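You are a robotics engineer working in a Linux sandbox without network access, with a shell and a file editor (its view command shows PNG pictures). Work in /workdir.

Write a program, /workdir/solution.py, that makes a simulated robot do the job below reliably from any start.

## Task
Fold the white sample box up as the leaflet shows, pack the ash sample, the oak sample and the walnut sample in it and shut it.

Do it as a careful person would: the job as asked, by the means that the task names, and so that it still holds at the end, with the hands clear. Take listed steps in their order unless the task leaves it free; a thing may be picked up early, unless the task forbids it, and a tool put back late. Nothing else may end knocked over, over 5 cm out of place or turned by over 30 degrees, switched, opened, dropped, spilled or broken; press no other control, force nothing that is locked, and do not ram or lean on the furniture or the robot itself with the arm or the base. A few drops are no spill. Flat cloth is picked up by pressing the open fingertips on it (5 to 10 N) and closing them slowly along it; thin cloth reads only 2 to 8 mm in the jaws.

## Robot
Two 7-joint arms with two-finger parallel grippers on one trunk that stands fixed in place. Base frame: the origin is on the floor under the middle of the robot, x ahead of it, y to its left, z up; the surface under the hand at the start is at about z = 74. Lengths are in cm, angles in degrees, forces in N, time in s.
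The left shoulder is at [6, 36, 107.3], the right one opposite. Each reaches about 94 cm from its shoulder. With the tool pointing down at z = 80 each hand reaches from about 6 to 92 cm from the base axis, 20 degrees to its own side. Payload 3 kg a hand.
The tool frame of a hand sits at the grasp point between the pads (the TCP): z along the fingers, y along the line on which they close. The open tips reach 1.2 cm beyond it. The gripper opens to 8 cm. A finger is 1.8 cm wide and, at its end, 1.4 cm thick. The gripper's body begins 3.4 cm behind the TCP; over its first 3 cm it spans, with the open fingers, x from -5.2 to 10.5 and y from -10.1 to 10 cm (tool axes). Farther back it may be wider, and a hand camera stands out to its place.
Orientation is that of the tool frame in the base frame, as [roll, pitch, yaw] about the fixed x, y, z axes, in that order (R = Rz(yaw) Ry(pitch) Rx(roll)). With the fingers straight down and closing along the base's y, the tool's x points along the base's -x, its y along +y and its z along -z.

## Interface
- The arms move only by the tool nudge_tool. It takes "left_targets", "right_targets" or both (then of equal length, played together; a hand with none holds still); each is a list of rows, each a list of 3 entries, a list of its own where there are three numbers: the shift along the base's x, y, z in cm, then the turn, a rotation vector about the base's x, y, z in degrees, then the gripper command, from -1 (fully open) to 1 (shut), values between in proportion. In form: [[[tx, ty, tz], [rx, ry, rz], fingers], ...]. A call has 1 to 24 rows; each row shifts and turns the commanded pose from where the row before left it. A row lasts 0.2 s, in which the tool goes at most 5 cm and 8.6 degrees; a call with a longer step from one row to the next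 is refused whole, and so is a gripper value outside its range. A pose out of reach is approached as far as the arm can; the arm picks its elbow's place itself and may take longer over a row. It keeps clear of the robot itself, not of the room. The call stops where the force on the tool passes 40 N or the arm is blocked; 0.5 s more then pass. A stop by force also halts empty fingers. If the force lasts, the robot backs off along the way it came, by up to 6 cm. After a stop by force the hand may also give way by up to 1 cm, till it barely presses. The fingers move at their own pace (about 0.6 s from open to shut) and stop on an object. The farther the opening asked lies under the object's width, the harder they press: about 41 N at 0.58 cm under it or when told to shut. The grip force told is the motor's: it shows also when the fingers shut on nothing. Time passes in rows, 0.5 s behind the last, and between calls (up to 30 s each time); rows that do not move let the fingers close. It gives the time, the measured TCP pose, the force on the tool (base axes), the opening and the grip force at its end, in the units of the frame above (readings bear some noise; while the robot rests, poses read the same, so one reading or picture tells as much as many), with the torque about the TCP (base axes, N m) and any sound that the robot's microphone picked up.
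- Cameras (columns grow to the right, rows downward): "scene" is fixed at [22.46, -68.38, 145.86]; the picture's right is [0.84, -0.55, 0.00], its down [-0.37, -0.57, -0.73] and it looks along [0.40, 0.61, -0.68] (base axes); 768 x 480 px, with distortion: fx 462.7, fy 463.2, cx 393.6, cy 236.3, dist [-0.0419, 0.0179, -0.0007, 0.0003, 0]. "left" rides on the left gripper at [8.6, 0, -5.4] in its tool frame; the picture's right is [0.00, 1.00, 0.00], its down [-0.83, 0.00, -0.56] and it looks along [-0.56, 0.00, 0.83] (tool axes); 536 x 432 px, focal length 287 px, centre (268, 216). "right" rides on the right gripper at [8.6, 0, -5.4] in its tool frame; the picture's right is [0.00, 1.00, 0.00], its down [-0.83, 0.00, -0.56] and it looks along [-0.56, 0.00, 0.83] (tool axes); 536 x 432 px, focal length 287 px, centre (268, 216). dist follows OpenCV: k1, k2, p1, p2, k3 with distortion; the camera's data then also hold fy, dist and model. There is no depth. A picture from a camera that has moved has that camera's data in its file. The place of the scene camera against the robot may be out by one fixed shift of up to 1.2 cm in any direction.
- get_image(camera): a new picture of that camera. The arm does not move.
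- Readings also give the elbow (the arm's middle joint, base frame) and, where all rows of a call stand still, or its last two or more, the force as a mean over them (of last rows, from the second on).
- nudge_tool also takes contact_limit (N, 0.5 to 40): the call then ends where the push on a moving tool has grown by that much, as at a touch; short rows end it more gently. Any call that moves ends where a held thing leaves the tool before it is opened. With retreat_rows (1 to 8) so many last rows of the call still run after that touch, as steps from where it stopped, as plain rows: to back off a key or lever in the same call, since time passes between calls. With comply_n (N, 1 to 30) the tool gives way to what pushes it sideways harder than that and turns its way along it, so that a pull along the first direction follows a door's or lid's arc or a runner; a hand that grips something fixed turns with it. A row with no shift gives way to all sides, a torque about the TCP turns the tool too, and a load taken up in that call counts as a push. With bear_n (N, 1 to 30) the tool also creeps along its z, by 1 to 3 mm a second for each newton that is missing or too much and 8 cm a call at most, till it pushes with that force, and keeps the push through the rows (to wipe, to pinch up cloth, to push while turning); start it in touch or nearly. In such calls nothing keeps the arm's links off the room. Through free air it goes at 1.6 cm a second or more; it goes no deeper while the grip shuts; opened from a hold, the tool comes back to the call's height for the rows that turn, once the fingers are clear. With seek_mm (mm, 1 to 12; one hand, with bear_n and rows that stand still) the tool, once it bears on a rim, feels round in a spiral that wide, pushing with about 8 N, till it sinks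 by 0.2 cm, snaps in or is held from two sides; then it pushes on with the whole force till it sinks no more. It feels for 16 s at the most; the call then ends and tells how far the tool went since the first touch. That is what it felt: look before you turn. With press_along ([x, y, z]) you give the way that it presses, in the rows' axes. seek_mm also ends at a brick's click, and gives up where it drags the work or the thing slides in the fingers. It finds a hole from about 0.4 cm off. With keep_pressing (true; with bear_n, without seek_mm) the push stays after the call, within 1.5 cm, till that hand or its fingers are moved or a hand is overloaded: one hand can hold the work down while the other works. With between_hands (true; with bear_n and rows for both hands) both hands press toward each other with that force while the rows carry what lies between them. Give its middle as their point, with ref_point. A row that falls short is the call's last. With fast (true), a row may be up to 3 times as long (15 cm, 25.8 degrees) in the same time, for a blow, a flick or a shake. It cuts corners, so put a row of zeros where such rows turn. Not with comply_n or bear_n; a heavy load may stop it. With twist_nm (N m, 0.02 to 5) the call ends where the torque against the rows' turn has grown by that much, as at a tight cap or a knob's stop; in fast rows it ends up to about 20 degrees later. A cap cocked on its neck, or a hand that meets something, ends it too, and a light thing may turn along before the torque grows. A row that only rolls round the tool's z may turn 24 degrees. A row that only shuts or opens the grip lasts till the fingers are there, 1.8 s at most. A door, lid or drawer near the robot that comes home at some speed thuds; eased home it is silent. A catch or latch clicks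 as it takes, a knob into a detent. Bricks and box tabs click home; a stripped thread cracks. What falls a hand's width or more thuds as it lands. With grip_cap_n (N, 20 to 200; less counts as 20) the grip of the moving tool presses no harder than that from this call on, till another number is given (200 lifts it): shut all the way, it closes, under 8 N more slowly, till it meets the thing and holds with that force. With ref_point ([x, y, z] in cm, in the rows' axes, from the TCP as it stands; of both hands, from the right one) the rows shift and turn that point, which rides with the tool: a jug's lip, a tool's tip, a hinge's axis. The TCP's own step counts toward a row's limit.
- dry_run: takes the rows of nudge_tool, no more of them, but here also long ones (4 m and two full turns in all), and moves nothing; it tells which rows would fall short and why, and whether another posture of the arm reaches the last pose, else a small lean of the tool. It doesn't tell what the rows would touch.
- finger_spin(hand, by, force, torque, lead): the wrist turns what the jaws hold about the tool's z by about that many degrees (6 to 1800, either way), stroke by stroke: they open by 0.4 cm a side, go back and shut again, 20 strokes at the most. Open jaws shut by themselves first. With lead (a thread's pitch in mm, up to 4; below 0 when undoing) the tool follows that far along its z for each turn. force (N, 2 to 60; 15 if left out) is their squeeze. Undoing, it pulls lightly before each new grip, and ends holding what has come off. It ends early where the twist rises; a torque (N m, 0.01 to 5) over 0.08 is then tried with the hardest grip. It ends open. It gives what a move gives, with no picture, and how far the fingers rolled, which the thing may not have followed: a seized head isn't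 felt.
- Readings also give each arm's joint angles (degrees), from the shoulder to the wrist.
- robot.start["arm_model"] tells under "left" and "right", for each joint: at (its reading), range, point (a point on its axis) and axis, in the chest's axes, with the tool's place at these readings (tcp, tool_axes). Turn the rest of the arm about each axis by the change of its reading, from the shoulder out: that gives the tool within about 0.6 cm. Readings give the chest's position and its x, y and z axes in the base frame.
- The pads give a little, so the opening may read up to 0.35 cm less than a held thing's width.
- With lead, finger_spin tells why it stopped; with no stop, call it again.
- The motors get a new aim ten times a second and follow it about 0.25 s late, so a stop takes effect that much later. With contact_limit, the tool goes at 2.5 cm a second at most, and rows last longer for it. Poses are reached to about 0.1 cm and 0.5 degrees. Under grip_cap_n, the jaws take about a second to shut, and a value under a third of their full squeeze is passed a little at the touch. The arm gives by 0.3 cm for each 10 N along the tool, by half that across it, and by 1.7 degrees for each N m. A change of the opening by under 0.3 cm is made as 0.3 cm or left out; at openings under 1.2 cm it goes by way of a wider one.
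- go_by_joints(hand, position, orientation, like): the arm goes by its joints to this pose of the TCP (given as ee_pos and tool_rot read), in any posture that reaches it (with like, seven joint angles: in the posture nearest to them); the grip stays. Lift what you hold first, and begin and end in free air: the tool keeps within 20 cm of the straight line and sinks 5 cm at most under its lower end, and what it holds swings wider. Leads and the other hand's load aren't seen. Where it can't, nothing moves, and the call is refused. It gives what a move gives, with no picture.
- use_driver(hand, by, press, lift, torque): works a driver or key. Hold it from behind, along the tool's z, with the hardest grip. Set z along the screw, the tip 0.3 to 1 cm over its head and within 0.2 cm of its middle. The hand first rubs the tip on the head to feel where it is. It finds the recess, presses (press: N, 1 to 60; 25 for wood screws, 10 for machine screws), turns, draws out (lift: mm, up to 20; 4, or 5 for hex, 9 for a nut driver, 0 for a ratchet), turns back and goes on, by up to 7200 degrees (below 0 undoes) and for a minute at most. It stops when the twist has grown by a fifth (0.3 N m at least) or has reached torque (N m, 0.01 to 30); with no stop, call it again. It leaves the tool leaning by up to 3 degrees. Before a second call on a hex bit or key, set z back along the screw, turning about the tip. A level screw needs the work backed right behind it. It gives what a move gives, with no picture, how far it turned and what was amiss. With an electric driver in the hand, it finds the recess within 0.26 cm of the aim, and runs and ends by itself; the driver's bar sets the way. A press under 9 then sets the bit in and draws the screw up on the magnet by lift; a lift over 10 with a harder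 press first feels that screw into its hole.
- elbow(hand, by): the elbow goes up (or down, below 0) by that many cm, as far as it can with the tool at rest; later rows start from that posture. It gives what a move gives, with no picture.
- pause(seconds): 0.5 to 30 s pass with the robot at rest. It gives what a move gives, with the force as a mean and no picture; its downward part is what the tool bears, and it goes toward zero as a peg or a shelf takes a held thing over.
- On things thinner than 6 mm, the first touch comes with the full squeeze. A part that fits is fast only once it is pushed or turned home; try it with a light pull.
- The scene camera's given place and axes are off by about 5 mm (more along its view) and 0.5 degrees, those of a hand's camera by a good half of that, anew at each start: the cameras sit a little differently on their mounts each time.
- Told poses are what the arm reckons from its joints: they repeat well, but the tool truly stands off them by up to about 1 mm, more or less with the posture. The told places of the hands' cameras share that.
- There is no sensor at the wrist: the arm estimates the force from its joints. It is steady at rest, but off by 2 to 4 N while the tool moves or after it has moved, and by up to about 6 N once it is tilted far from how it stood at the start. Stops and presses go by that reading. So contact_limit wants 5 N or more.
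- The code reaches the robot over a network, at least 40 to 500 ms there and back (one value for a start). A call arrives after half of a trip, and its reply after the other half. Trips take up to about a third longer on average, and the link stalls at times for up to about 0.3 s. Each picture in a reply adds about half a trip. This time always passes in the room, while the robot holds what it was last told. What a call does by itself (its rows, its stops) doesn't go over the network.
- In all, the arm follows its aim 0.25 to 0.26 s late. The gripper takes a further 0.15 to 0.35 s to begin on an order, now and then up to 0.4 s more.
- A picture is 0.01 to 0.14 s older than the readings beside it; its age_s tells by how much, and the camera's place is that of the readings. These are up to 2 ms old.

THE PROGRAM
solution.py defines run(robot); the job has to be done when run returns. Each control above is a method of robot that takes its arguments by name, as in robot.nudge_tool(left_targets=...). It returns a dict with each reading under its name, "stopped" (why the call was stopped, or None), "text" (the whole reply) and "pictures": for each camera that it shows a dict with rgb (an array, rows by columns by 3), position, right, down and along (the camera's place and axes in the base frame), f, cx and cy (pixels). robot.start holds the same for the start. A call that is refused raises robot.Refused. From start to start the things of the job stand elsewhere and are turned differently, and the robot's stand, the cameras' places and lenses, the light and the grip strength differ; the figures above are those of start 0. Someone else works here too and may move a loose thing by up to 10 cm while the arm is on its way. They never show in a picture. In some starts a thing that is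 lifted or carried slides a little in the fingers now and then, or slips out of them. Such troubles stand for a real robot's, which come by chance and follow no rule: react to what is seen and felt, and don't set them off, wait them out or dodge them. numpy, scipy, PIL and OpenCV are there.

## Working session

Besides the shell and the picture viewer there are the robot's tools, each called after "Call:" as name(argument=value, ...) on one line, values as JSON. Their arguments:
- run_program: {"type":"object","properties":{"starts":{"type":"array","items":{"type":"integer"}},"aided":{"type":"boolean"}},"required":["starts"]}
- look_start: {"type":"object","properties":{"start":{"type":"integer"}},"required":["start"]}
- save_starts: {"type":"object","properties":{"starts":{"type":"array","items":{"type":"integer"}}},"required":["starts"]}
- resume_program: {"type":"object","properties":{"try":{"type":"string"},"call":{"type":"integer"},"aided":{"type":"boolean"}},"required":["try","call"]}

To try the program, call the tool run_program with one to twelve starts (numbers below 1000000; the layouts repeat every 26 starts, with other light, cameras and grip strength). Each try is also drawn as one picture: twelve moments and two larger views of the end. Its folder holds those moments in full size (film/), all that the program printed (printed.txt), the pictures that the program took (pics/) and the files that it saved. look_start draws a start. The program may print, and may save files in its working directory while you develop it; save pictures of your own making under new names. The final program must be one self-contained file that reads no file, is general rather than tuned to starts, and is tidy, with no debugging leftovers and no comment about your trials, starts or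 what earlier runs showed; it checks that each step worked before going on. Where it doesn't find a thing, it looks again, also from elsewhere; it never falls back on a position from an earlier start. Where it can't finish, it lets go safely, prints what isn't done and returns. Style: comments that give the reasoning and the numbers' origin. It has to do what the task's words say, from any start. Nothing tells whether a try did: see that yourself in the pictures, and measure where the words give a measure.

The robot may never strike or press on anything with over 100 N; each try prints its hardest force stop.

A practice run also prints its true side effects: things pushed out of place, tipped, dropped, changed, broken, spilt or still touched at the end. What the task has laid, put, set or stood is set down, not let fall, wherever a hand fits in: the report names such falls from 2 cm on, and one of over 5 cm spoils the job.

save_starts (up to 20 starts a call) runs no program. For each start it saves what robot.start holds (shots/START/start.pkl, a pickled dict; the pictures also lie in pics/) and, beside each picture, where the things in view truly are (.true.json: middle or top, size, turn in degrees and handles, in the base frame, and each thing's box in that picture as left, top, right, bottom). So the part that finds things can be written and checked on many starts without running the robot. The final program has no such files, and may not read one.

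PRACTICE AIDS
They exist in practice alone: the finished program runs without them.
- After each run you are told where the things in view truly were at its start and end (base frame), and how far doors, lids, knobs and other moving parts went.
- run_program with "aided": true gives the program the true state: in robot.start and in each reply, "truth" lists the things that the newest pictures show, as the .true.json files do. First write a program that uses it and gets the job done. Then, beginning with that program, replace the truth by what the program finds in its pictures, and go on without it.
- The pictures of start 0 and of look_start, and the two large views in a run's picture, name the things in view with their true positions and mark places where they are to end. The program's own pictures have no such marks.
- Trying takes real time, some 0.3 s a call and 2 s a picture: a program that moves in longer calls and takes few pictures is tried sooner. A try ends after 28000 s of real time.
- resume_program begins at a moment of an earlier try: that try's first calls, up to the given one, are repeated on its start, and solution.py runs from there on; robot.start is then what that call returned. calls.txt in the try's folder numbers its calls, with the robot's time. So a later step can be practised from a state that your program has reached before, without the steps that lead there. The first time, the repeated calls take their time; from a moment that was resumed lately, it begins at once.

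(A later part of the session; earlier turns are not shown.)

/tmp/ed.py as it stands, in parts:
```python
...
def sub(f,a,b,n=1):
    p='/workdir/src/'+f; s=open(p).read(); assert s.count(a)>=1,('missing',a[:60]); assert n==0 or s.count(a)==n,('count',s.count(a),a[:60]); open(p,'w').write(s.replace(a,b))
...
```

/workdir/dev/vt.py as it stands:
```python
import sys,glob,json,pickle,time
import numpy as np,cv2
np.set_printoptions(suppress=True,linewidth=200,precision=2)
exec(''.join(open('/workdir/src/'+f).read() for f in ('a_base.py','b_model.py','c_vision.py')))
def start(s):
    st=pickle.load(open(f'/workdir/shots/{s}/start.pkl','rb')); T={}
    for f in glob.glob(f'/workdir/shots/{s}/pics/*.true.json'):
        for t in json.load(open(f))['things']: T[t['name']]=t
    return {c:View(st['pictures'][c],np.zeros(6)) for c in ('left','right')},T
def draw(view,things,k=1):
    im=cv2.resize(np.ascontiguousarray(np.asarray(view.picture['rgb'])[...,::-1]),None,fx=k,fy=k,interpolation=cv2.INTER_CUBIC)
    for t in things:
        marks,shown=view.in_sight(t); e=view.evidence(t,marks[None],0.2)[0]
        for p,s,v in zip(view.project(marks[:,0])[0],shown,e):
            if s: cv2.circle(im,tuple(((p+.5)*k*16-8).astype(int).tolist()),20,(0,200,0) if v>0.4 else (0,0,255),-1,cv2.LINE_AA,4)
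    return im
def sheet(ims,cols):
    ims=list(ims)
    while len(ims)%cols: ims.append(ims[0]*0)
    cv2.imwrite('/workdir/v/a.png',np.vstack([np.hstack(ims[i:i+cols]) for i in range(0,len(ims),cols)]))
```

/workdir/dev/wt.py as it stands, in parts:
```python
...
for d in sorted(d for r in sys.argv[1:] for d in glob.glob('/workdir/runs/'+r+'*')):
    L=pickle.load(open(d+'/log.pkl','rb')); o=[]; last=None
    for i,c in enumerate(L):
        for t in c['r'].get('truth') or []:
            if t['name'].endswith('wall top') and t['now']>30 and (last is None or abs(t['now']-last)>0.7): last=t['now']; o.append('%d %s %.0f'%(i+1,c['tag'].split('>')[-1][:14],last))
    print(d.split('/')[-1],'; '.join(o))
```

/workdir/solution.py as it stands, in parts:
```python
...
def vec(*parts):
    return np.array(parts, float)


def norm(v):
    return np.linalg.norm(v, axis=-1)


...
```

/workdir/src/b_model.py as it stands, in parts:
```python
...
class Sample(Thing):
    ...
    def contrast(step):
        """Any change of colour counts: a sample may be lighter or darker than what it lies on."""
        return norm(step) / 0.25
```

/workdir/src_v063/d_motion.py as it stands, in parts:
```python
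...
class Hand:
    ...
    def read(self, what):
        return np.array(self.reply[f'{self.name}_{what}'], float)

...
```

```bash
cd /workdir && sed -n 400,800p src/e_job.py
```

```text
            for _ in range(30):
                middle = box.point(-7 * Y - slide * out)
                box['turn'] += math.degrees(slide * lever / 210)
                box.state[:2] = (middle + box.axes @ Y * 7)[:2]
                way.append(first + (finger(0) - start))
                if not hand.reaches(way[-1]):
                    break
                yield name, hand, way.copy(), box.copy()

    def push_blank(self, tried):
        """Makes the push that brings the blank nearest to its working place, but none that has just come to nothing."""
        now = self.misplacement(self.box)
        barred = [spot for spot, then in tried if norm(now - then) < 0.5]
        choice = min(self.pushes(barred), key=lambda push: norm(self.misplacement(push[3])), default=None)
        if choice is None:
            raise Stuck('getting at the blank')
        spot, hand, way, box = choice
        tried.append((spot, now))
        if hand is self.left:
            self.right.withdraw()
        if hand.go(way[0] + 1.0 * Z, NARROW):
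            hand.feel_down(way[0], 0.4)
            z = max(hand.read('ee_pos')[2], way[0].p[2]) + 0.07  # just clear of the table, also if it began beside it
            hand.move(hand.pose.at_height(z))
            if hand.move(*[pose.at_height(z) for pose in way[1:]], step=0.6, contact_limit=12):
                self.box = box
            hand.move(hand.pose + (way[0].p - way[1].p) / 2 + 0.3 * Z)
        if hand is self.left:
            hand.withdraw()

    def place_blank(self):
        def placed():
            """The last millimetres are a help, not a need, so they count less with every push."""
            return np.all(np.abs(self.misplacement(self.box)) < vec(0.9, 0.9, 1.5) + 0.04 * len(tried))

        tried = []
        self.overlook()
        self.achieve('moving the blank within reach', placed, lambda: self.push_blank(tried), self.overlook, tries=18)

    # ----- Folding ---------------------------------------------------------------------------------------

    def hold(self, hand, x, y, lean, newtons):
        """Presses the card onto the table with open fingers, whose two tips keep it from turning.

        Tells whether the hand was doing so already, so that the box is sure to be where it was last seen.
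        """
        pose = self.at((x, y, CARD), hand.outward, (0, lean * hand.side))
        hand.wait(0.5)
        if f'{hand.name}_still pressing with' in hand.reply and norm(hand.pose.p - pose.p) < 1.2:
            return True
        if hand.go(pose + 1.3 * Z, OPEN):
            hand.feel_down(pose, 1.0)
            hand.press(newtons, -Z, settle=8, keep_pressing=True)
        return False

    def hold_side(self, hand, sign, y, z, lean):
        """Grips the far or the near side, which sets it upright. Like `hold`, tells whether it was doing so already."""
        pose = self.at((9.15 * sign, y, z), hand.outward, (0, lean * hand.side))
        if hand.pinches and norm(hand.pose.p - pose.p) < 1.2:
            return True
        if hand.go(pose, 4):
            hand.move(opening=0, grip_cap_n=200)
            self.box['far side' if sign > 0 else 'near side'] = 90
        return False

    def fold(self, name, enough, hold, act, look):
        """Has one hand hold the box and the other work on a panel, till that is seen to stand up enough."""
        self.achieve(f'folding the {name}', lambda: self.box[name] > enough, lambda: hold() and act(), look, tries=9)

    def fold_sides(self):
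        """Leaflet step 2. The floor is held close by while the sides are lifted. That leaves no room to fold them
        right over; for that the inner wall is held instead."""
        def lift():
            rim = Rim(self, self.right, (9.15 * sign, -4.5), sign * X, 4.95, 90, (0, -20 if sign > 0 else -15))
            rim.lift()
            rim.fold(55, 70, 0, rim.tilt)

        def fold_over():
            rim = Rim(self, self.right, (9.15 * sign, 3), sign * X, 4.95, 90, (0, -15))
            rim.meet(self.box[name])
            rim.fold(self.box[name], 143, 12)

        for act, enough, held in ((lift, 22, (0, 4.5, 18, 30)), (fold_over, 76, (0, 16.6, 10, 20))):
            for name, sign in (('far side', 1), ('near side', -1)):
                self.fold(name, enough, lambda: self.hold(self.left, *held), act,
                          lambda: self.look(self.right, -12, name))

    def push_ear(self, hand, sign):
        """Sweeps an ear round to 150 degrees with the shut fingers.

        They push low down and lean away from it at first: a push on its top would tip the side over instead.
        """
        end = hand.side

        def pose(angle, off=0.0):
            along = vec(-sign * sind(angle), end * cosd(angle), 0)
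            behind = vec(sign * cosd(angle), end * sind(angle), 0)
            early = np.clip((105 - angle) / 30, 0, 1)
            half = FINGER_HALF_WIDTH * abs(cosd(angle)) + FINGER_THICKNESS * abs(sind(angle))
            tip = vec(9.25 * sign, 8.32 * end, 1.6 - 0.6 * early) + 4.2 * along + behind * (CARD / 2 + half + off)
            return self.at(tip, 0, behind[:2] * early * (8 + 9 * abs(sind(angle))))

        if not hand.go(pose(0, 2.8), 0):
            raise Blocked
        if hand.move(*map(pose, np.linspace(0, 150, 11)), step=1.3, contact_limit=15):
            hand.wait(4)
            hand.move(*[pose(angle, 0.5) for angle in np.linspace(150, 105, 4)], step=1.5)

    def fold_ears(self):
        """Leaflet step 3. Each hand folds the ears at its own end while the other holds the far end down."""
        for end, hand, holder, y in (('back', self.right, self.left, 16.6), ('front', self.left, self.right, -19)):
            for side, sign in (('far', 1), ('near', -1)):
                name = f'{side} {end} ear'
                self.fold(name, 72, lambda: self.hold(holder, 0, y, 10, 20), lambda: self.push_ear(hand, sign),
                          lambda: self.look(hand, 12 * hand.side, f'{side} side', name))

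    def raise_front(self):
        """Leaflet step 4. Front wall, wall top and inner wall are raised as one strip.

        A push of over 8 N on its edge would buckle the strip, and less doesn't take it along by friction. So the
        right hand tips the box up by its side, and the left one sets a sloping finger under the edge. That rises
        a little faster than the edge, which slides down on it and so is lifted rather than pushed.
        """
        hand, level, (length, angle) = self.left, self.right.pose, self.box.front_strip()
        rim, start = Rim(self, hand, (-6.5, 8.66), Y, length, 0), max(angle, 13)
        rim.tilt = 20
        way = [rim.meeting(start + 20 * share, 0, rim.tilt, 1.6 - 0.7 * share) for share in np.linspace(0, 1, 6)]
        self.right.move(level + length * (sind(start) - sind(angle)) / 0.855 * Z, step=0.7)  # the far side stays down
        ready = hand.go(way[0] + 1.2 * Y, OPEN) and hand.move(way[0], step=0.4, contact_limit=12)
        self.right.move(level + -0.2 * Z, step=0.7)
        if not ready:
            raise Blocked
        hand.move(*way, step=0.5, contact_limit=15)
        rim.fold(start + 20, 84, 6, rim.tilt)
        self.box['front wall'] = 43

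    def roll_over(self):
        """Leaflet step 5. One finger's back pushes the strip upright and bends it over the ears. That brings the
        other finger down outside the front wall, so that closing them presses the two walls together."""
        hand, opening = self.left, 6.1

        def pose(y, z):
            return self.at((0, y, z), 0, part=(0, -opening / 2 - FINGER_THICKNESS, TIP))

        def behind(angle, off=0.0):
            return pose(8.66 + 10.2 * cosd(angle) + off, 10.2 * sind(angle) - 1.2)

        start = min(self.box['front wall'], 60)
        # The finger slides out toward the strip's end as it goes, and its friction keeps the front wall upright.
        if not (hand.go(behind(start, 2.0), opening, over=13)
                and hand.move(*map(behind, np.linspace(start, 88, 7)), step=1.0, contact_limit=15)
                and hand.move(pose(7, 8.4), pose(5.2, 7), pose(3.5, 5.4), pose(3.5, 2.3), step=0.7, contact_limit=33)):
            raise Blocked
        for width in (4.5, 3.3, 2.3):
            hand.move(self.at((0, 8.2, 2.3), 0), opening=width)
        self.right.rise(13)  # the box has to be free to settle between the fingers
        upright = self.at((0, 8.3, 1.4), 0)
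        hand.move(upright, step=0.3)
        hand.move(opening=0, grip_cap_n=200)
        for lean in (5, 10):
            if hand.width > 1.1:  # more than the three layers of card: the tabs are caught on the floor
                hand.move(Pose(upright.p, upright.yaw, (0, lean)), upright)
        # Under a push of 30 N a grip of 20 N slides down the front wall and takes the inner wall along, till the
        # palm is on their top. Rocking it helps the two tabs to click into their slots.
        hand.move(grip_cap_n=20)
        for rock in (4, 6, 8):
            for lean in (0, rock, -rock, 0):
                hand.press(30, -Z, Pose(hand.pose.p, upright.yaw, (0, lean)), settle=2 if lean else 8)
            if hand.clicks >= 2:
                break
        hand.move(opening=2.5)
        hand.press(30, -Z, settle=12)  # now all of the push goes to the wall's top, and flattens it
        hand.move(opening=4)
        self.box.expect({'front wall': 89.5, 'wall top': 87, 'inner wall': 92, 'far side': 89.5, 'near side': 89.5,
                         'far front ear': 90, 'near front ear': 90})

    def fold_front(self):
        def hold():
            return self.hold_side(self.right, -1, -5, 2.6, 20)

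        def look():
            self.look(self.left, 13, 'front wall', 'inner wall', height=18, lean=15)

        self.fold('front wall', 25, hold, self.raise_front, look)
        # The wall may also stand with a tab on the floor beside its slot, so both have to be heard.
        self.achieve('locking the front wall', lambda: self.box['front wall'] > 85 and self.left.clicks >= 2,
                     lambda: hold() and self.roll_over(), look, tries=9)
        self.box.expect({'wall top': 87, 'inner wall': 92})  # white on white, but the tabs leave them no other place

    def fold_lid_rims(self):
        """Leaflet step 6. The wings have to stand square to go in past the sides. The flap is left at about 60
        degrees: then it presses on the front wall from inside, which is what keeps the lid shut."""
        def act():
            angle = self.box[name]
            if sign:
                rim = Rim(self, self.right, (8.68 * sign, -25), sign * X, 4.2, 90, (0, -12))
            else:
                rim = Rim(self, self.right, (0, -29.85), -Y, 4.25, 90, opening=NARROW)
            if angle < 22:
                rim.lift()
            else:
                rim.meet(angle)
            more = 2 * (enough + 3 - angle) if angle > enough - 12 else 0  # it has been folded once, not far enough
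            rim.fold(55 if angle < 22 else angle, goal + more, 12, 8 if sign else 5)

        self.look(self.right, -27)
        for name, sign, x, goal, enough in (('far wing', 1, -1.3, 154, 87), ('near wing', -1, 1.3, 154, 87),
                                            ('flap', 0, 1.3, 101, 50)):
            self.fold(name, enough, lambda: self.hold(self.left, x, -16, 10, 30), act,
                      lambda: self.look(self.right, -27, name))

    @staticmethod
    def on_lid(raised, along, off=0.0):
        """A point `along` the lid and `off` its inner side, when back wall and lid are raised by so much in all.

        The back wall goes first, until it meets the ears at 90 degrees.
        """
        return (vec(0, -8.66, CARD / 2) + arc(-Y, 4.89, min(raised, 90)) + arc(-Y, along, raised)
                + arc(-Y, off, raised + 90))

    def raise_back(self):
        """Leaflet step 7. The lid is swung up by one wing while the other hand holds the opposite side.

        Under the lid's weight the back wall sinks to about 30 degrees, which leaves room for a finger under its end.
        """
        sign = 1 if self.box['x'] < 61 else -1  # the far wing leaves more room between the arms, if it's in reach

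        def wing(angle):
            """The hand leans over as the lid comes up, to stay clear of the flap."""
            lean = np.interp(angle, (0, 88), (-5, 42))
            return self.at(self.on_lid(angle, 12.3, 3.0) + 8.55 * sign * X, 90, (0, lean), (0, 0, 0.4))

        def act():
            hand, start = self.right, self.box.lid_slope()
            if not self.hold_side(self.left, -sign, 4.8, 3.3, 33):
                return
            if not hand.go(wing(start), 3.2):
                raise Blocked
            hand.move(opening=0, grip_cap_n=20)
            if hand.pinches:
                hand.move(*map(wing, np.linspace(start, 88, 12)), step=1.0, contact_limit=15)
                hand.wait(12)
                reached = min(range(90), key=lambda angle: norm(wing(angle).p - hand.pose.p))
                hand.move(*map(wing, np.linspace(reached, 0.55 * reached, 5)), step=1.5)
            hand.move(opening=3.2)
            hand.move(hand.pose + -7 * hand.pose.axes[:, 2])

        self.achieve('folding the back wall', lambda: self.box.lid_slope() > 25, act, self.look_at_lid, tries=6)

    def look_at_lid(self, also=()):
        self.look(self.right, -17, 'back wall', 'lid', height=31, also=also)

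    # ----- Packing and shutting --------------------------------------------------------------------------

    def look_inside(self):
        """The samples that lie on the box's floor. With the camera right over the front wall, that hides nothing."""
        self.look(self.left, 6, height=15)
        states, seen = Sample(*self.box.state[:2], 0, CARD).around(8, 7), []
        corners = carried(Thing.frame(states), np.array([[(x, y, 0) for x in (-5, 5) for y in (-1.5, 1.5)]]))
        for x in (2, -2):
            self.left.move(self.at((x, 1, 17), -90))
            seen += samples_in(self.left.view(), states[self.box.encloses(corners[:, 0]).all(1)])
        return distinct([sample for sample in seen if self.box.encloses(sample.rim).all()])

    def pack(self):
        """Lays the samples side by side, from front to back. There is no room for fingers beside the walls, so the
        first two go in near the middle and are then pushed apart."""
        hand = self.left

        def place(x):
            return self.at((x, -0.6, CARD + 0.5), -90)

        def inside():
            return [sample for sample in self.samples if self.box.encloses(sample.centre)]

        def side_of(sample):
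            """1 or -1 for a sample that lies straight in one half of the box, otherwise 0."""
            x, y, _ = self.box.local(sample.centre)
            straight = abs(wrap(sample['turn'] - self.box['turn'] - 90, 180)) < 12 and -2.5 < y < 1
            return int(np.sign(x)) if straight and abs(x) > 3 else 0

        def spread():
            if hand.go(place(0), 0, over=9):
                hand.move(opening=4.6)  # leaves 0.5 cm for the fingers on either side, and as much for the wings
                hand.move(opening=4)
            hand.rise(9)

        def clear_wall():
            """A sample that has slipped out over the front wall leans on it, from the side that its middle was on.
            The fingers pass just over the wall and push its upper end off."""
            x, y, _ = self.box.local(hand.pose.p) - 8.3 * Y
            start, *way = [self.at((x, 8.3 + np.sign(y) * past, z), -90) for past, z in ((-8, 5.7), (3, 5.7), (3, 2.4))]
            if abs(y) < 7.5 and hand.go(start, NARROW):
                hand.move(*way, step=0.7, contact_limit=10)

        def act():
            free = [side for side in (1, -1) if side not in map(side_of, inside())]
            astray = [sample for sample in inside() if not side_of(sample)]
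            x = 3.7 * free[0] if free else 0
            goal = place(x)
            if free and astray:
                return self.bring(astray[0], goal + LOW, goal)
            if not free and min(abs(self.box.local(sample.centre)[0]) for sample in inside()) < 5.5:
                return spread()
            outside = [sample for sample in self.samples if sample not in inside()]
            sample = min(outside, key=lambda sample: sample.darkness)  # ash, then oak, then walnut
            if not self.can_grasp(sample, self.others(sample)):
                return self.drag(sample, self.way_out(sample))
            before = goal + self.box.axes @ Y * 17  # where all of the sample is still in front of the wall
            if self.bring(sample, before + (LOW if self.is_parked(sample) else HIGH), before + HIGH, goal + HIGH, goal):
                clear_wall()

        self.right.withdraw()
        self.find_samples()
        self.achieve('packing the samples', lambda: len(inside()) == 3, act,
                     lambda: self.find_samples(self.look_inside()), tries=14)
        for sample in self.samples:
            ahead = self.box.local(sample.centre)[1]
            if ahead > 1.3:  # it has slipped, and its end lies where the flap comes down
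                self.drag(sample, self.box.axes @ Y * (-0.6 - ahead))

    def close_lid(self):
        """Leaflet step 8. The right hand swings the lid over, and the left one tucks the flap in."""
        left, right = self.left, self.right

        def closer(gape, opening=OPEN):
            """The front finger is on the lid. With the hand open the rear one passes 1 cm behind the lid's crease;
            at an opening of 6.8 cm it props the back wall."""
            along = np.interp(gape, (40, 70, 130), (7.3 if opening == OPEN else 6.8, 13.3, 15))
            tilt = np.interp(gape, (0, 12, 24, 40), (22, 26, 33.5, 30))
            off = CARD / 2 + FINGER_THICKNESS / 2 * abs(sind(gape - tilt))
            front_tip = (0, (opening + FINGER_THICKNESS) / 2, TIP)
            return self.at(self.on_lid(180 - gape, along, -off), 0, (0, -tilt), front_tip)

        def facing(point):
            return self.at(point, -90, (0, 25), (-FINGER_HALF_WIDTH, 0, TIP))

        def tucker(gape, flap, along=3.4, off=0.0):
            """On the flap's outside."""
            return facing(self.on_lid(180 - gape, 16.3) + arc(-Y, along, 180 - gape + flap)
                          + arc(-Y, CARD / 2 + off, 90 - gape + flap))

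        # The finger comes down behind the lid's end and 6 degrees below it. Beyond the upright, the lid turns alone.
        slope = self.box.lid_slope() - 6
        gape = max(180 - slope - 0.3 * max(slope - 90, 0), 52)
        if not left.go(facing((0, 10.5, 4.3)), 6):
            raise Blocked
        left.move(facing((0, 8.9, 4.3)), step=0.3)  # keeps the light box from sliding away while the lid comes over
        if not (right.go(closer(gape) + -4.5 * Y, OPEN, over=26)
                and right.move(*map(closer, np.linspace(gape, 52, 14)), step=1.0, contact_limit=20)
                and left.move(facing((0, 14.5, 4.3)))
                and right.move(*map(closer, np.linspace(52, 24, 8)), step=0.7, contact_limit=20)):
            raise Blocked
        self.box.state[:2] = self.box.point(0.5 * Y)[:2]  # propping it nudges the box, which makes its place certain
        right.move(closer(24, 6.8), step=0.2, opening=6.8)
        left.move(tucker(24, 15, off=1.5) + 3 * Y, tucker(24, 15, off=1.0))
        # At 105 degrees the flap's edge passes 0.6 cm inside the wall's top. The finger slides up it as it sinks.
        left.move(*[tucker(24, angle) for angle in np.linspace(15, 105, 13)], step=0.5, contact_limit=15)
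        for gape, along in ((20, 3.4), (17, 3.2), (14, 2.6), (12, 2.1)):
            right.move(closer(gape, 6.8), step=0.4)
            left.move(tucker(gape, 105, along), step=0.4)
        left.move(left.pose + vec(0, 4, 1), step=1.0)
        if right.move(*[closer(gape, 6.8) for gape in np.linspace(12, -2, 5)], step=0.3, contact_limit=25):
            right.wait(15)  # the creases of back wall and lid lose some of their spring meanwhile
        right.move(right.pose + vec(0, -1, 2), step=0.3)

    def shut(self):
        def act():
            self.raise_back()  # only if the lid has sunk too low
            self.close_lid()
            self.right.wait(8)  # only the tucked flap holds the lid; without it, the lid springs back meanwhile
            self.box.expect({'back wall': 89, 'lid': 92, 'flap': 88})

        def check():
            """From behind, an upright lid hides the box, so it is looked at from the front too."""
            self.right.withdraw()
            front = self.views(self.left, 13, 18, 15)
            self.left.withdraw()
            self.look_at_lid(front)

        check()
        self.achieve('shutting the lid', lambda: self.box['back wall'] + self.box['lid'] > 170, act, check)


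def run(robot):
    job = Job(robot)
    steps = [job.survey, job.clear_table, job.place_blank, job.calibrate, job.fold_sides, job.fold_ears, job.fold_front,
             job.fold_lid_rims, job.raise_back, job.pack, job.shut]
    try:
        while steps:
            steps[0]()
            steps.pop(0)
        print('The box is folded, packed and shut.')
    except (Stuck, robot.Refused) as trouble:
        print(f'Gave up at: {trouble}. Not done:', ', '.join(step.__name__.replace('_', ' ') for step in steps))
    for hand in (job.left, job.right):
        hand.rise(13)
    for hand in (job.left, job.right):
        hand.withdraw()
```

```bash
cd /workdir && cat dev/picks.py dev/samp.py; cat dev/wrap.py; cat src/mk.py; cat dev/tr.sh; ls dev
```

```text
"""picks.py : refit the sample pictures of aided runs and compare with truth. exec-able: data(kind)"""
exec(open('/workdir/dev/fits.py').read())
import multiprocessing as mp
def data(d,kinds):
    L=pickle.load(open(d+'/log.pkl','rb')); S=pickle.load(open(d+'/state.pkl','rb'))['states']; o=[]
    files=sorted((x for x in glob.glob(d+'/pics/*left.json') if 'true' not in x),key=lambda x:int(x.split('/')[-1].split('_')[0]))[1:]
    for a,b in zip(L,L[1:]): b['p']=a['r'].get('left_ee_pos')
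    im=[l for l in L if l['call']=='get_image' and l['kw']['camera']=='left']
    ref=S.get('fold_sides') or S['end']
    for l,f in zip(im,files):
        if not l['tag'].split('>')[-2].startswith(kinds): continue
        n=int(f.split('/')[-1].split('_')[0]); T=[t for t in l['r'].get('truth') or [] if t['name'].endswith(' sample')]
        o.append((d[-11:],n,View(pic(d,n),np.array(ref['left'][0])),T,vec(*l['p'])))
    return o
def one(d):
    cv2.setNumThreads(1); o=[]; rng=np.random.default_rng(1)
    for run,n,v,T,p in data(d,('pick',)):
        t=min(T,key=lambda t:norm(p[:2]-t['centre'][:2]),default=None)
        if t is None or norm(p[:2]-t['centre'][:2])>1.5: continue
        for k in range(3):
            s=Sample(*(vec(*t['centre'][:2],t['yaw'])+rng.normal(size=3)*(0.3,0.3,0.7)),t['centre'][2]-74.85 if t['centre'][2]>75 else 0)
            seen=[new for new in samples_in(v,s.around(1.6,1.6)) if abs(wrap(new['turn']-s['turn'],180))<10 and norm(new.centre-s.centre)<2.5]
            if not seen: o.append((run,n,t['name'][0],0,9,9,99)); continue
            e=seen[0]; l=(e.state[:2]-t['centre'][:2])@turning(Z,t['yaw'])[:2,:2]; o.append((run,n,t['name'][0],e.fit,*l,wrap(e['turn']-t['yaw'],180)))
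    return o
if __name__=='__main__':
    O=sum(mp.Pool(2).map(one,sorted(d for r in ('053','054','055','056','057','058','065') for d in glob.glob('/workdir/runs/'+r+'*')),1),[])
    E=np.abs([o[4:] for o in O]); print(len(O),'p50',np.percentile(E,50,0),'p95',np.percentile(E,95,0),'p99',np.percentile(E,99,0))
    B=[o for o in O if abs(o[4])>0.8 or abs(o[5])>0.45 or abs(o[6])>2.5]; print(len(B))
    for o in B[:25]: print(*o[:3],'%.2f %.1f %.1f %.1f'%o[3:])
"""samp.py LUM CHROMA : pick / far / inside pictures against truth"""
exec(open('/workdir/dev/picks.py').read().split("if __name__")[0])
if len(sys.argv)>2:
    a,b=map(float,sys.argv[1:3]); M=np.c_[np.ones(3)/3/a,vec(1,-1,0)/b,vec(0,-1,1)/b].astype(np.float32); Sample.contrast=staticmethod(lambda step: norm(step@M))
def far(d):
    cv2.setNumThreads(1); o=[]; S=pickle.load(open(d+'/state.pkl','rb'))['states']; D=data(d,('find_samples','look_inside'))
    for run,n,v,T,p in [x for x in D if x[4][2]>100][::3]+[x for x in D if x[4][2]<100]:
        inside=p[2]<100; late=n>400; box=Box(*S['pack']['box']) if late else None
        if inside:
            st=Sample(*box.state[:2],0,CARD).around(8,7); c=carried(Thing.frame(st), np.array([[(x, y, 0) for x in (-5, 5) for y in (-1.5, 1.5)]]))
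            seen=[s for s in samples_in(v,st[box.encloses(c[:,0]).all(1)]) if box.encloses(s.rim).all()]
        else: seen=[s for s in samples_in(v,Sample(S['end']['edge']+29,12).around(30,36)) if not(late and (box.encloses(s.rim).any() or box.hides(s.rim,v.eye).mean()>0.2))]
        for t in T:
            s=Sample(*t['centre'][:2],t['yaw'])
            if late and bool(box.encloses(s.centre))!=inside: continue
            e=[e for e in seen if norm(e.state[:2]-s.state[:2])<2.5]; seen=[x for x in seen if x not in e]
            if e: e=e[0]; o.append((run,n,inside,t['name'][0],e.fit,*((e.state[:2]-s.state[:2])@s.axes[:2,:2]),wrap(e['turn']-t['yaw'],180)))
            elif v.covers(v.project(s.rim+1.7*Z)[0]-(0,-4)).all() and v.covers(v.project(s.rim)[0]-(0,4)).all(): o.append((run,n,inside,t['name'][0],0,9,9,99))
        o+=[(run,n,inside,'PHANTOM',e.fit,9,9,99) for e in seen]
    return o
if __name__=='__main__':
    ds=sorted(d for r in ('053','054','055','056','057','058','065') for d in glob.glob('/workdir/runs/'+r+'*')); P=mp.Pool(2)
    O=sum(P.map(one,ds,1),[]); E=np.abs([o[4:] for o in O]); print('pick',len(O),'p50',np.percentile(E,50,0),'p95',np.percentile(E,95,0),'p99',np.percentile(E,99,0),'minfit',np.percentile([o[3] for o in O],(0,1,5)))
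    B=[o for o in O if abs(o[4])>0.8 or abs(o[5])>0.45 or abs(o[6])>2.5]; print(len(B),[(o[0],o[1],o[2],*np.round(o[3:],1).tolist()) for o in B[:6]])
    O=sum(P.map(far,ds,1),[])
    for inside in (False,True):
        Q=[o for o in O if o[2]==inside]; E=np.abs([o[5:] for o in Q if o[5]<9]); print('inside' if inside else 'far',len(Q),'p50',np.percentile(E,50,0),'p95',np.percentile(E,95,0),'p99',np.percentile(E,99,0),'fit',np.percentile([o[4] for o in Q if o[5]<9],(0,1,5)),'missed/phantom',[(o[0],o[1],o[3]) for o in Q if o[5]==9])


# ======================= development wrapper (not part of the final program) =======================
import re, base64, pickle, sys, time, traceback
np.set_printoptions(suppress=True, linewidth=200, precision=1)
_SHORT = {'far side': 'FS', 'near side': 'NS', 'far back ear': 'FBE', 'near back ear': 'NBE', 'far front ear': 'FFE',
          'near front ear': 'NFE', 'front wall': 'FW', 'wall top': 'WT', 'inner wall': 'IW', 'back wall': 'BW',
          'lid': 'LID', 'far wing': 'FWG', 'near wing': 'NWG', 'flap': 'FL'}
_PIV = {'far side': (9.15, 0), 'near side': (-9.15, 0), 'front wall': (0, 8.66), 'back wall': (0, -8.66)}


class _Logged:
    def __init__(s, r):
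        s._r = r; s.start = r.start; s.Refused = r.Refused; s.L = []; s.T = {}; s.fresh = {}; s.t = r.start.get('t', 0)
        s.out = open('trace.txt', 'w'); s.base = _BASE; s.fits = []; s.states = {}

    def note(s, *a):
        print('[%d %.0fs]' % (s.base + len(s.L), s.t), *a, file=s.out, flush=True)

    def where(s):
        return '>'.join(f.name + (':%d' % f.lineno if i == 0 else '') for i, f in reversed(list(enumerate(reversed(
            [f for f in traceback.extract_stack() if f.filename.endswith('solution.py') and not f.name.startswith(('_', '<'))
             and f.name not in ('move', 'run', 'where', 'achieve', 'press')])))))

    def __getattr__(s, n):
        f = getattr(s._r, n)

        def _g(**k):
            try:
                r = f(**k)
            except s.Refused as e:
                s.note('REFUSED', n, s.where(), str(e)[:150]); raise
            s.t = r.get('t', s.t)
            s.L.append(dict(call=n, tag=s.where(), kw=k, r={a: b for a, b in r.items() if a != 'pictures'}))
            if n == 'get_image':
                if s.L[-1]['kw']['camera'] != 'scene' and not (len(s.L) > 2 and s.L[-3]['call'] == 'get_image' and 'views' in s.L[-1]['tag']): s.fresh = {}
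                s.fresh |= {t['name'].replace('white sample box', '').strip().replace('left', 'far').replace('right', 'near')
                           .replace('lid wing', 'wing').replace('lid flap', 'flap') or 'box': t for t in r.get('truth') or []}
                s.T.update(s.fresh)
            else:
                ex = ' | '.join(l for l in r['text'].split('\n') if l.strip() and not l.startswith(('t:', 'left_', 'right_', 'chest', 'stops so far'))
                                and 'joints allow' not in l and ('as was asked' not in l or k.get('contact_limit', 0) > 8))
                touch = r['stopped'] and k.get('contact_limit', 40) <= 8 and 'passed its limit' not in r['text']
                if ex and not touch: s.note('  !', s.where(), re.sub(r'the force on the tool | \(the readings.*', '', ex)[:150])
            return r
        return _g

    def true_box(s):
        g = s.fresh
        if 'box' not in g: return None
        c = vec(*g['box']['centre'][:2]); th = wrap(g['box']['yaw'] - 180)
        k = [n for n in _PIV if n in g]
        if len(k) >= 3:
            P = np.array([_PIV[n] for n in k]); Q = np.array([g[n]['pivot'][:2] for n in k])
            H = (P - P.mean(0)).T @ (Q - Q.mean(0)); th = math.degrees(math.atan2(H[0, 1] - H[1, 0], H[0, 0] + H[1, 1]))
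        return vec(*c, th)


def _fit(self, views, panels=(), *a, **k):
    r = _R; before = self.box.state.copy(); t0 = time.process_time()
    if _CHEAT: r.get_image(camera='scene')
    ok = _real_fit(self, views, panels, *a, **k); b = self.box; tb = r.true_box()
    r.fits.append(dict(call=r.base + len(r.L), before=before, after=b.state.copy(), mount=views[0].mount.copy(), mounts=[v.mount.copy() for v in views], panels=panels, ok=ok, args=(a, k),
                       truth=dict(r.fresh), true_box=tb, tag=r.where(), pics=[{a: v for a, v in view.picture.items() if a != 'rgb'} for view in views]))
    r.note('fit', 'ok' if ok else 'FAIL', 'ag %.2f' % agreement(views, b), b.state[:3], *(['err', np.array2string(b.state[:3] - tb, precision=2)] if tb is not None else []),
           *['%s=%.0f%s(%.2f)' % (_SHORT[p], b[p], '/%.0f' % r.fresh[p]['now'] if p in r.fresh else '', agreement(views, b, b.OWNER == p)) for p in panels],
           *['~%s=%.0f/%.0f' % (_SHORT[p], b[p], r.fresh[p]['now']) for p in PANELS if p not in panels and p in r.fresh and abs(b[p] - r.fresh[p]['now']) > 4],
           'TILT %s' % r.fresh['box']['tilt'] if r.fresh.get('box', {}).get('tilt') else '', 'cpu %.1f' % (time.process_time() - t0))
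    if _CHEAT:
        if not ok or norm(b.state[:2] - tb[:2]) > 0.6 or abs(b.state[2] - tb[2]) > 1.5: b.state[:3] = tb
        b.expect({p: r.fresh[p]['now'] for p in PANELS if p in r.fresh})
        return True
    return ok


def _samples_in(view, *a, **k):
    t0 = time.process_time(); found = _real_samples_in(view, *a, **k); o = []
    for s in found:
        ts = [t for n, t in _R.fresh.items() if n.endswith(' sample')]
        t = min(ts, key=lambda t: norm(s.state[:2] - t['centre'][:2]), default=None)
        o.append('%s fit %.2f' % (s.state[:3], s.fit) + (' %s err %s' % (t['name'][0], vec(*(s.state[:2] - t['centre'][:2]), wrap(s['turn'] - t['yaw'], 180))) if t else ''))
    _R.note('samples', '; '.join(o), 'cpu %.1f' % (time.process_time() - t0))
    return found


def _stage(name):
    real = getattr(Job, name)

    def _s(self):
        r = _R
        if _FIRST and not r.states and name != _FIRST: return
        if _FIRST and not r.states:
            st = pickle.loads(base64.b64decode(_STATE))
            self.box = Box(*st['box']); self.edge = st['edge']; self.work_x, self.work_y = st['work']; self.obstacles = spatial.KDTree(st['obstacles'])
            self.samples = [Sample(*x) for x in st['samples']]
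            for h in (self.left, self.right):
                h.mount[:], p, h.opening = st[h.name]; h.pose = Pose(*p)
        if r.states.get('stop'): return
        r.states[name] = _snap(self)
        r.note('##', name)
        try:
            real(self)
        finally:
            r.states['end'] = _snap(self)
        if name == 'survey':
            o = self.obstacles.data[:-1]; tb = r.true_box()
            r.note('box', self.box.state[:3], tb, 'edge %.1f' % self.edge, 'obstacles', len(o), *([o.min(0), o.max(0)] if len(o) else []))
        if name == 'calibrate':
            r.note('box', self.box.state[:3], r.true_box(), 'mounts', *[np.array2string(h.mount, precision=2) for h in (self.left, self.right)])
        if name == _LAST:
            r.states['stop'] = True
            if _HALT: raise _Halt
    _s.__name__ = name
    setattr(Job, name, _s)


class _Halt(Exception):
    pass


def _snap(job):
    if job.box is None: return dict(call=_R.base + len(_R.L))
    return dict(call=_R.base + len(_R.L), box=job.box.state.tolist(), edge=job.edge, work=(job.work_x, job.work_y),
                obstacles=job.obstacles.data[::3].round(1).tolist() if job.obstacles else None, samples=[s.state.tolist() for s in job.samples],
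                **{h.name: (h.mount.tolist(), (h.pose.p.tolist(), h.pose.yaw, h.pose.lean.tolist()), h.opening) for h in (job.left, job.right)})


_real_fit, Job.fit = Job.fit, _fit
_real_samples_in, samples_in = samples_in, _samples_in
for _n in ('survey', 'clear_table', 'place_blank', 'calibrate', 'fold_sides', 'fold_ears', 'fold_front', 'fold_lid_rims', 'raise_back', 'pack', 'shut'):
    _stage(_n)
_run = run


def run(robot):
    global _R
    _R = _Logged(robot)
    try:
        _run(_R)
    except _Halt:
        pass
    finally:
        _R.note('## end')
        pickle.dump(_R.L, open('log.pkl', 'wb')); pickle.dump(dict(fits=_R.fits, states=_R.states, base=_R.base), open('state.pkl', 'wb'))
"""mk.py final | mk.py dev [last=STAGE] [from=RUN:STAGE]"""
import sys, glob, pickle, base64, py_compile
src=''.join(open(f).read() for f in sorted(glob.glob('/workdir/src/[a-e]_*.py')))
if sys.argv[1]=='dev':
    o=dict(a.split('=') for a in sys.argv[2:]); first=state=None; base=0
    if 'from' in o:
        run,first=o['from'].split(':'); d=sorted(glob.glob('/workdir/runs/'+run+'*'))[0]
        st=pickle.load(open(d+'/state.pkl','rb'))['states'][o.get('state',first)]; base=st['call']; state=base64.b64encode(pickle.dumps(st)).decode()
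        print('resume',d.split('/')[-1],'call',base)
    src+='\n\n_FIRST,_LAST,_STATE,_BASE,_HALT,_CHEAT=%r,%r,%r,%r,True,%r\n'%(first,o.get('last'),state,base,'cheat' in o)+open('/workdir/dev/wrap.py').read()
    if 'extra' in o: src+=open(o['extra']).read()
open('/workdir/solution.py','w').write(src); py_compile.compile('/workdir/solution.py',doraise=True)
# tr.sh RUNPREFIX... : show traces
for r in "$@"; do for d in /workdir/runs/$r $(ls -d /workdir/runs/${r}_* 2>/dev/null); do [ -d $d ] || continue; echo "== $(basename $d)"; cut -c1-${W:-210} $d/trace.txt | grep -E "${G:-.}"; done; done
aid.py
base0.py
base1.py
both.py
both2.py
brings.py
cal.py
calls.py
dims.py
ed.py
fitik.py
fits.py
geo.py
inbox.py
jumps.py
kin.py
labels.py
logw.py
mk.sh
mock.py
mock2.py
mont.py
motion.py
movers.py
passes.py
picks.py
rect.py
refit.py
rf.py
rf2.py
samp.py
selfc.py
showlog.py
steps.py
surv.py
sw2.py
swiv.py
t1.py
top.py
top2.py
top3.py
tr.sh
vt.py
wrap.py
wt.py
x1.py
x2.py
x3.py
x_drop.py
```

```bash
cd /workdir && python3 - <<'E'
s=open('dev/picks.py').read()
s=s.replace("""    for a,b in zip(L,L[1:]): b['p']=a['r'].get('left_ee_pos')
""","""    last=None
    for l in L:
        last=l['r'].get('left_ee_pos',last); l['p']=last
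""")
open('dev/picks.py','w').write(s)
E
cat dev/fits.py; nproc; (time timeout 560 python3 dev/samp.py 0.4 0.12) 2>&1 | tail -20
```

```text
"""exec-able: fits(run) -> recorded fits with their pictures"""
exec(open('/workdir/dev/vt.py').read())
def pic(d,call):
    f=glob.glob(f'{d}/pics/{call:03d}_*.png')[0]; j=json.load(open(f[:-4]+'.json')); j={k:np.array(v) if isinstance(v,list) else v for k,v in j.items()}
    j['rgb']=cv2.imread(f)[...,::-1]; j['hand']=f.split('_')[-1][:-4]; return j
def fits(*runs):
    o=[]
    for d in sorted(d for run in runs for d in glob.glob('/workdir/runs/'+run+'*')):
        S=pickle.load(open(d+'/state.pkl','rb'))
        files=sorted((f for f in glob.glob(d+'/pics/*.json') if 'true' not in f),key=lambda f:int(f.split('/')[-1].split('_')[0])); pos=np.array([json.load(open(f))['position'] for f in files])
        last={}
        for f in S['fits']:
            f['views']=[]
            for j,q in enumerate(f.get('pics') or [f['pic']]):
                c=np.flatnonzero(norm(pos-q['position'])<0.02); n=[int(files[i].split('/')[-1].split('_')[0]) for i in c]; n=min(n,key=lambda k:abs(k-f['call']))
                p=pic(d,n); p.update(q); f['views'].append(View(p,(f['mounts'][j] if 'mounts' in f else f['mount']).copy()))
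            f['run']=d.split('/')[-1]
            last.update({k:t['now'] for k,t in f['truth'].items() if k in PANELS})
            if f['true_box'] is not None: f['true']=Box(*f['true_box']); f['true'].state[3:]=f['after'][3:]; f['true'].expect(last)
            o.append(f)
    return o
2
pick 510 p50 [0.08 0.09 0.25] p95 [0.24 0.3  0.64] p99 [0.3  0.36 0.74] minfit [0.88 0.95 1.  ]
3 [('/054_start5', 55, 'w', 1.0, -0.1, -0.6, -0.0), ('/054_start5', 55, 'w', 1.0, -0.1, -0.6, -0.0), ('/054_start5', 55, 'w', 1.0, -0.1, -0.6, -0.0)]
far 249 p50 [0.11 0.12 0.24] p95 [0.31 0.26 0.73] p99 [0.38 0.38 0.86] fit [0.82 0.82 0.92] missed/phantom []
inside 219 p50 [0.08 0.08 0.31] p95 [0.2  0.18 0.67] p99 [0.28 0.26 0.81] fit [0.93 1.   1.  ] missed/phantom []

real	3m25.410s
user	6m44.875s
sys	0m1.592s
```

```bash
cd /workdir && python3 - <<'E'
exec(open('dev/ed.py').read())
sub('b_model.py','''        """Any change of colour counts: a sample may be lighter or darker than what it lies on."""
        return norm(step) / 0.25''','''        """Any change of colour counts: a sample may be lighter or darker than what it lies on.

        Shadows and grain change the brightness by up to 0.18 but the hue by 0.03 at most, so hue weighs more.
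        """
        return norm(step @ np.c_[vec(1, 1, 1) / 3 / 0.4, vec(1, -1, 0) / 0.12, vec(0, -1, 1) / 0.12])''')
E
python3 src/mk.py final && awk 'length>120' solution.py | wc -l; python3 src/mk.py dev
```

```text
0
```

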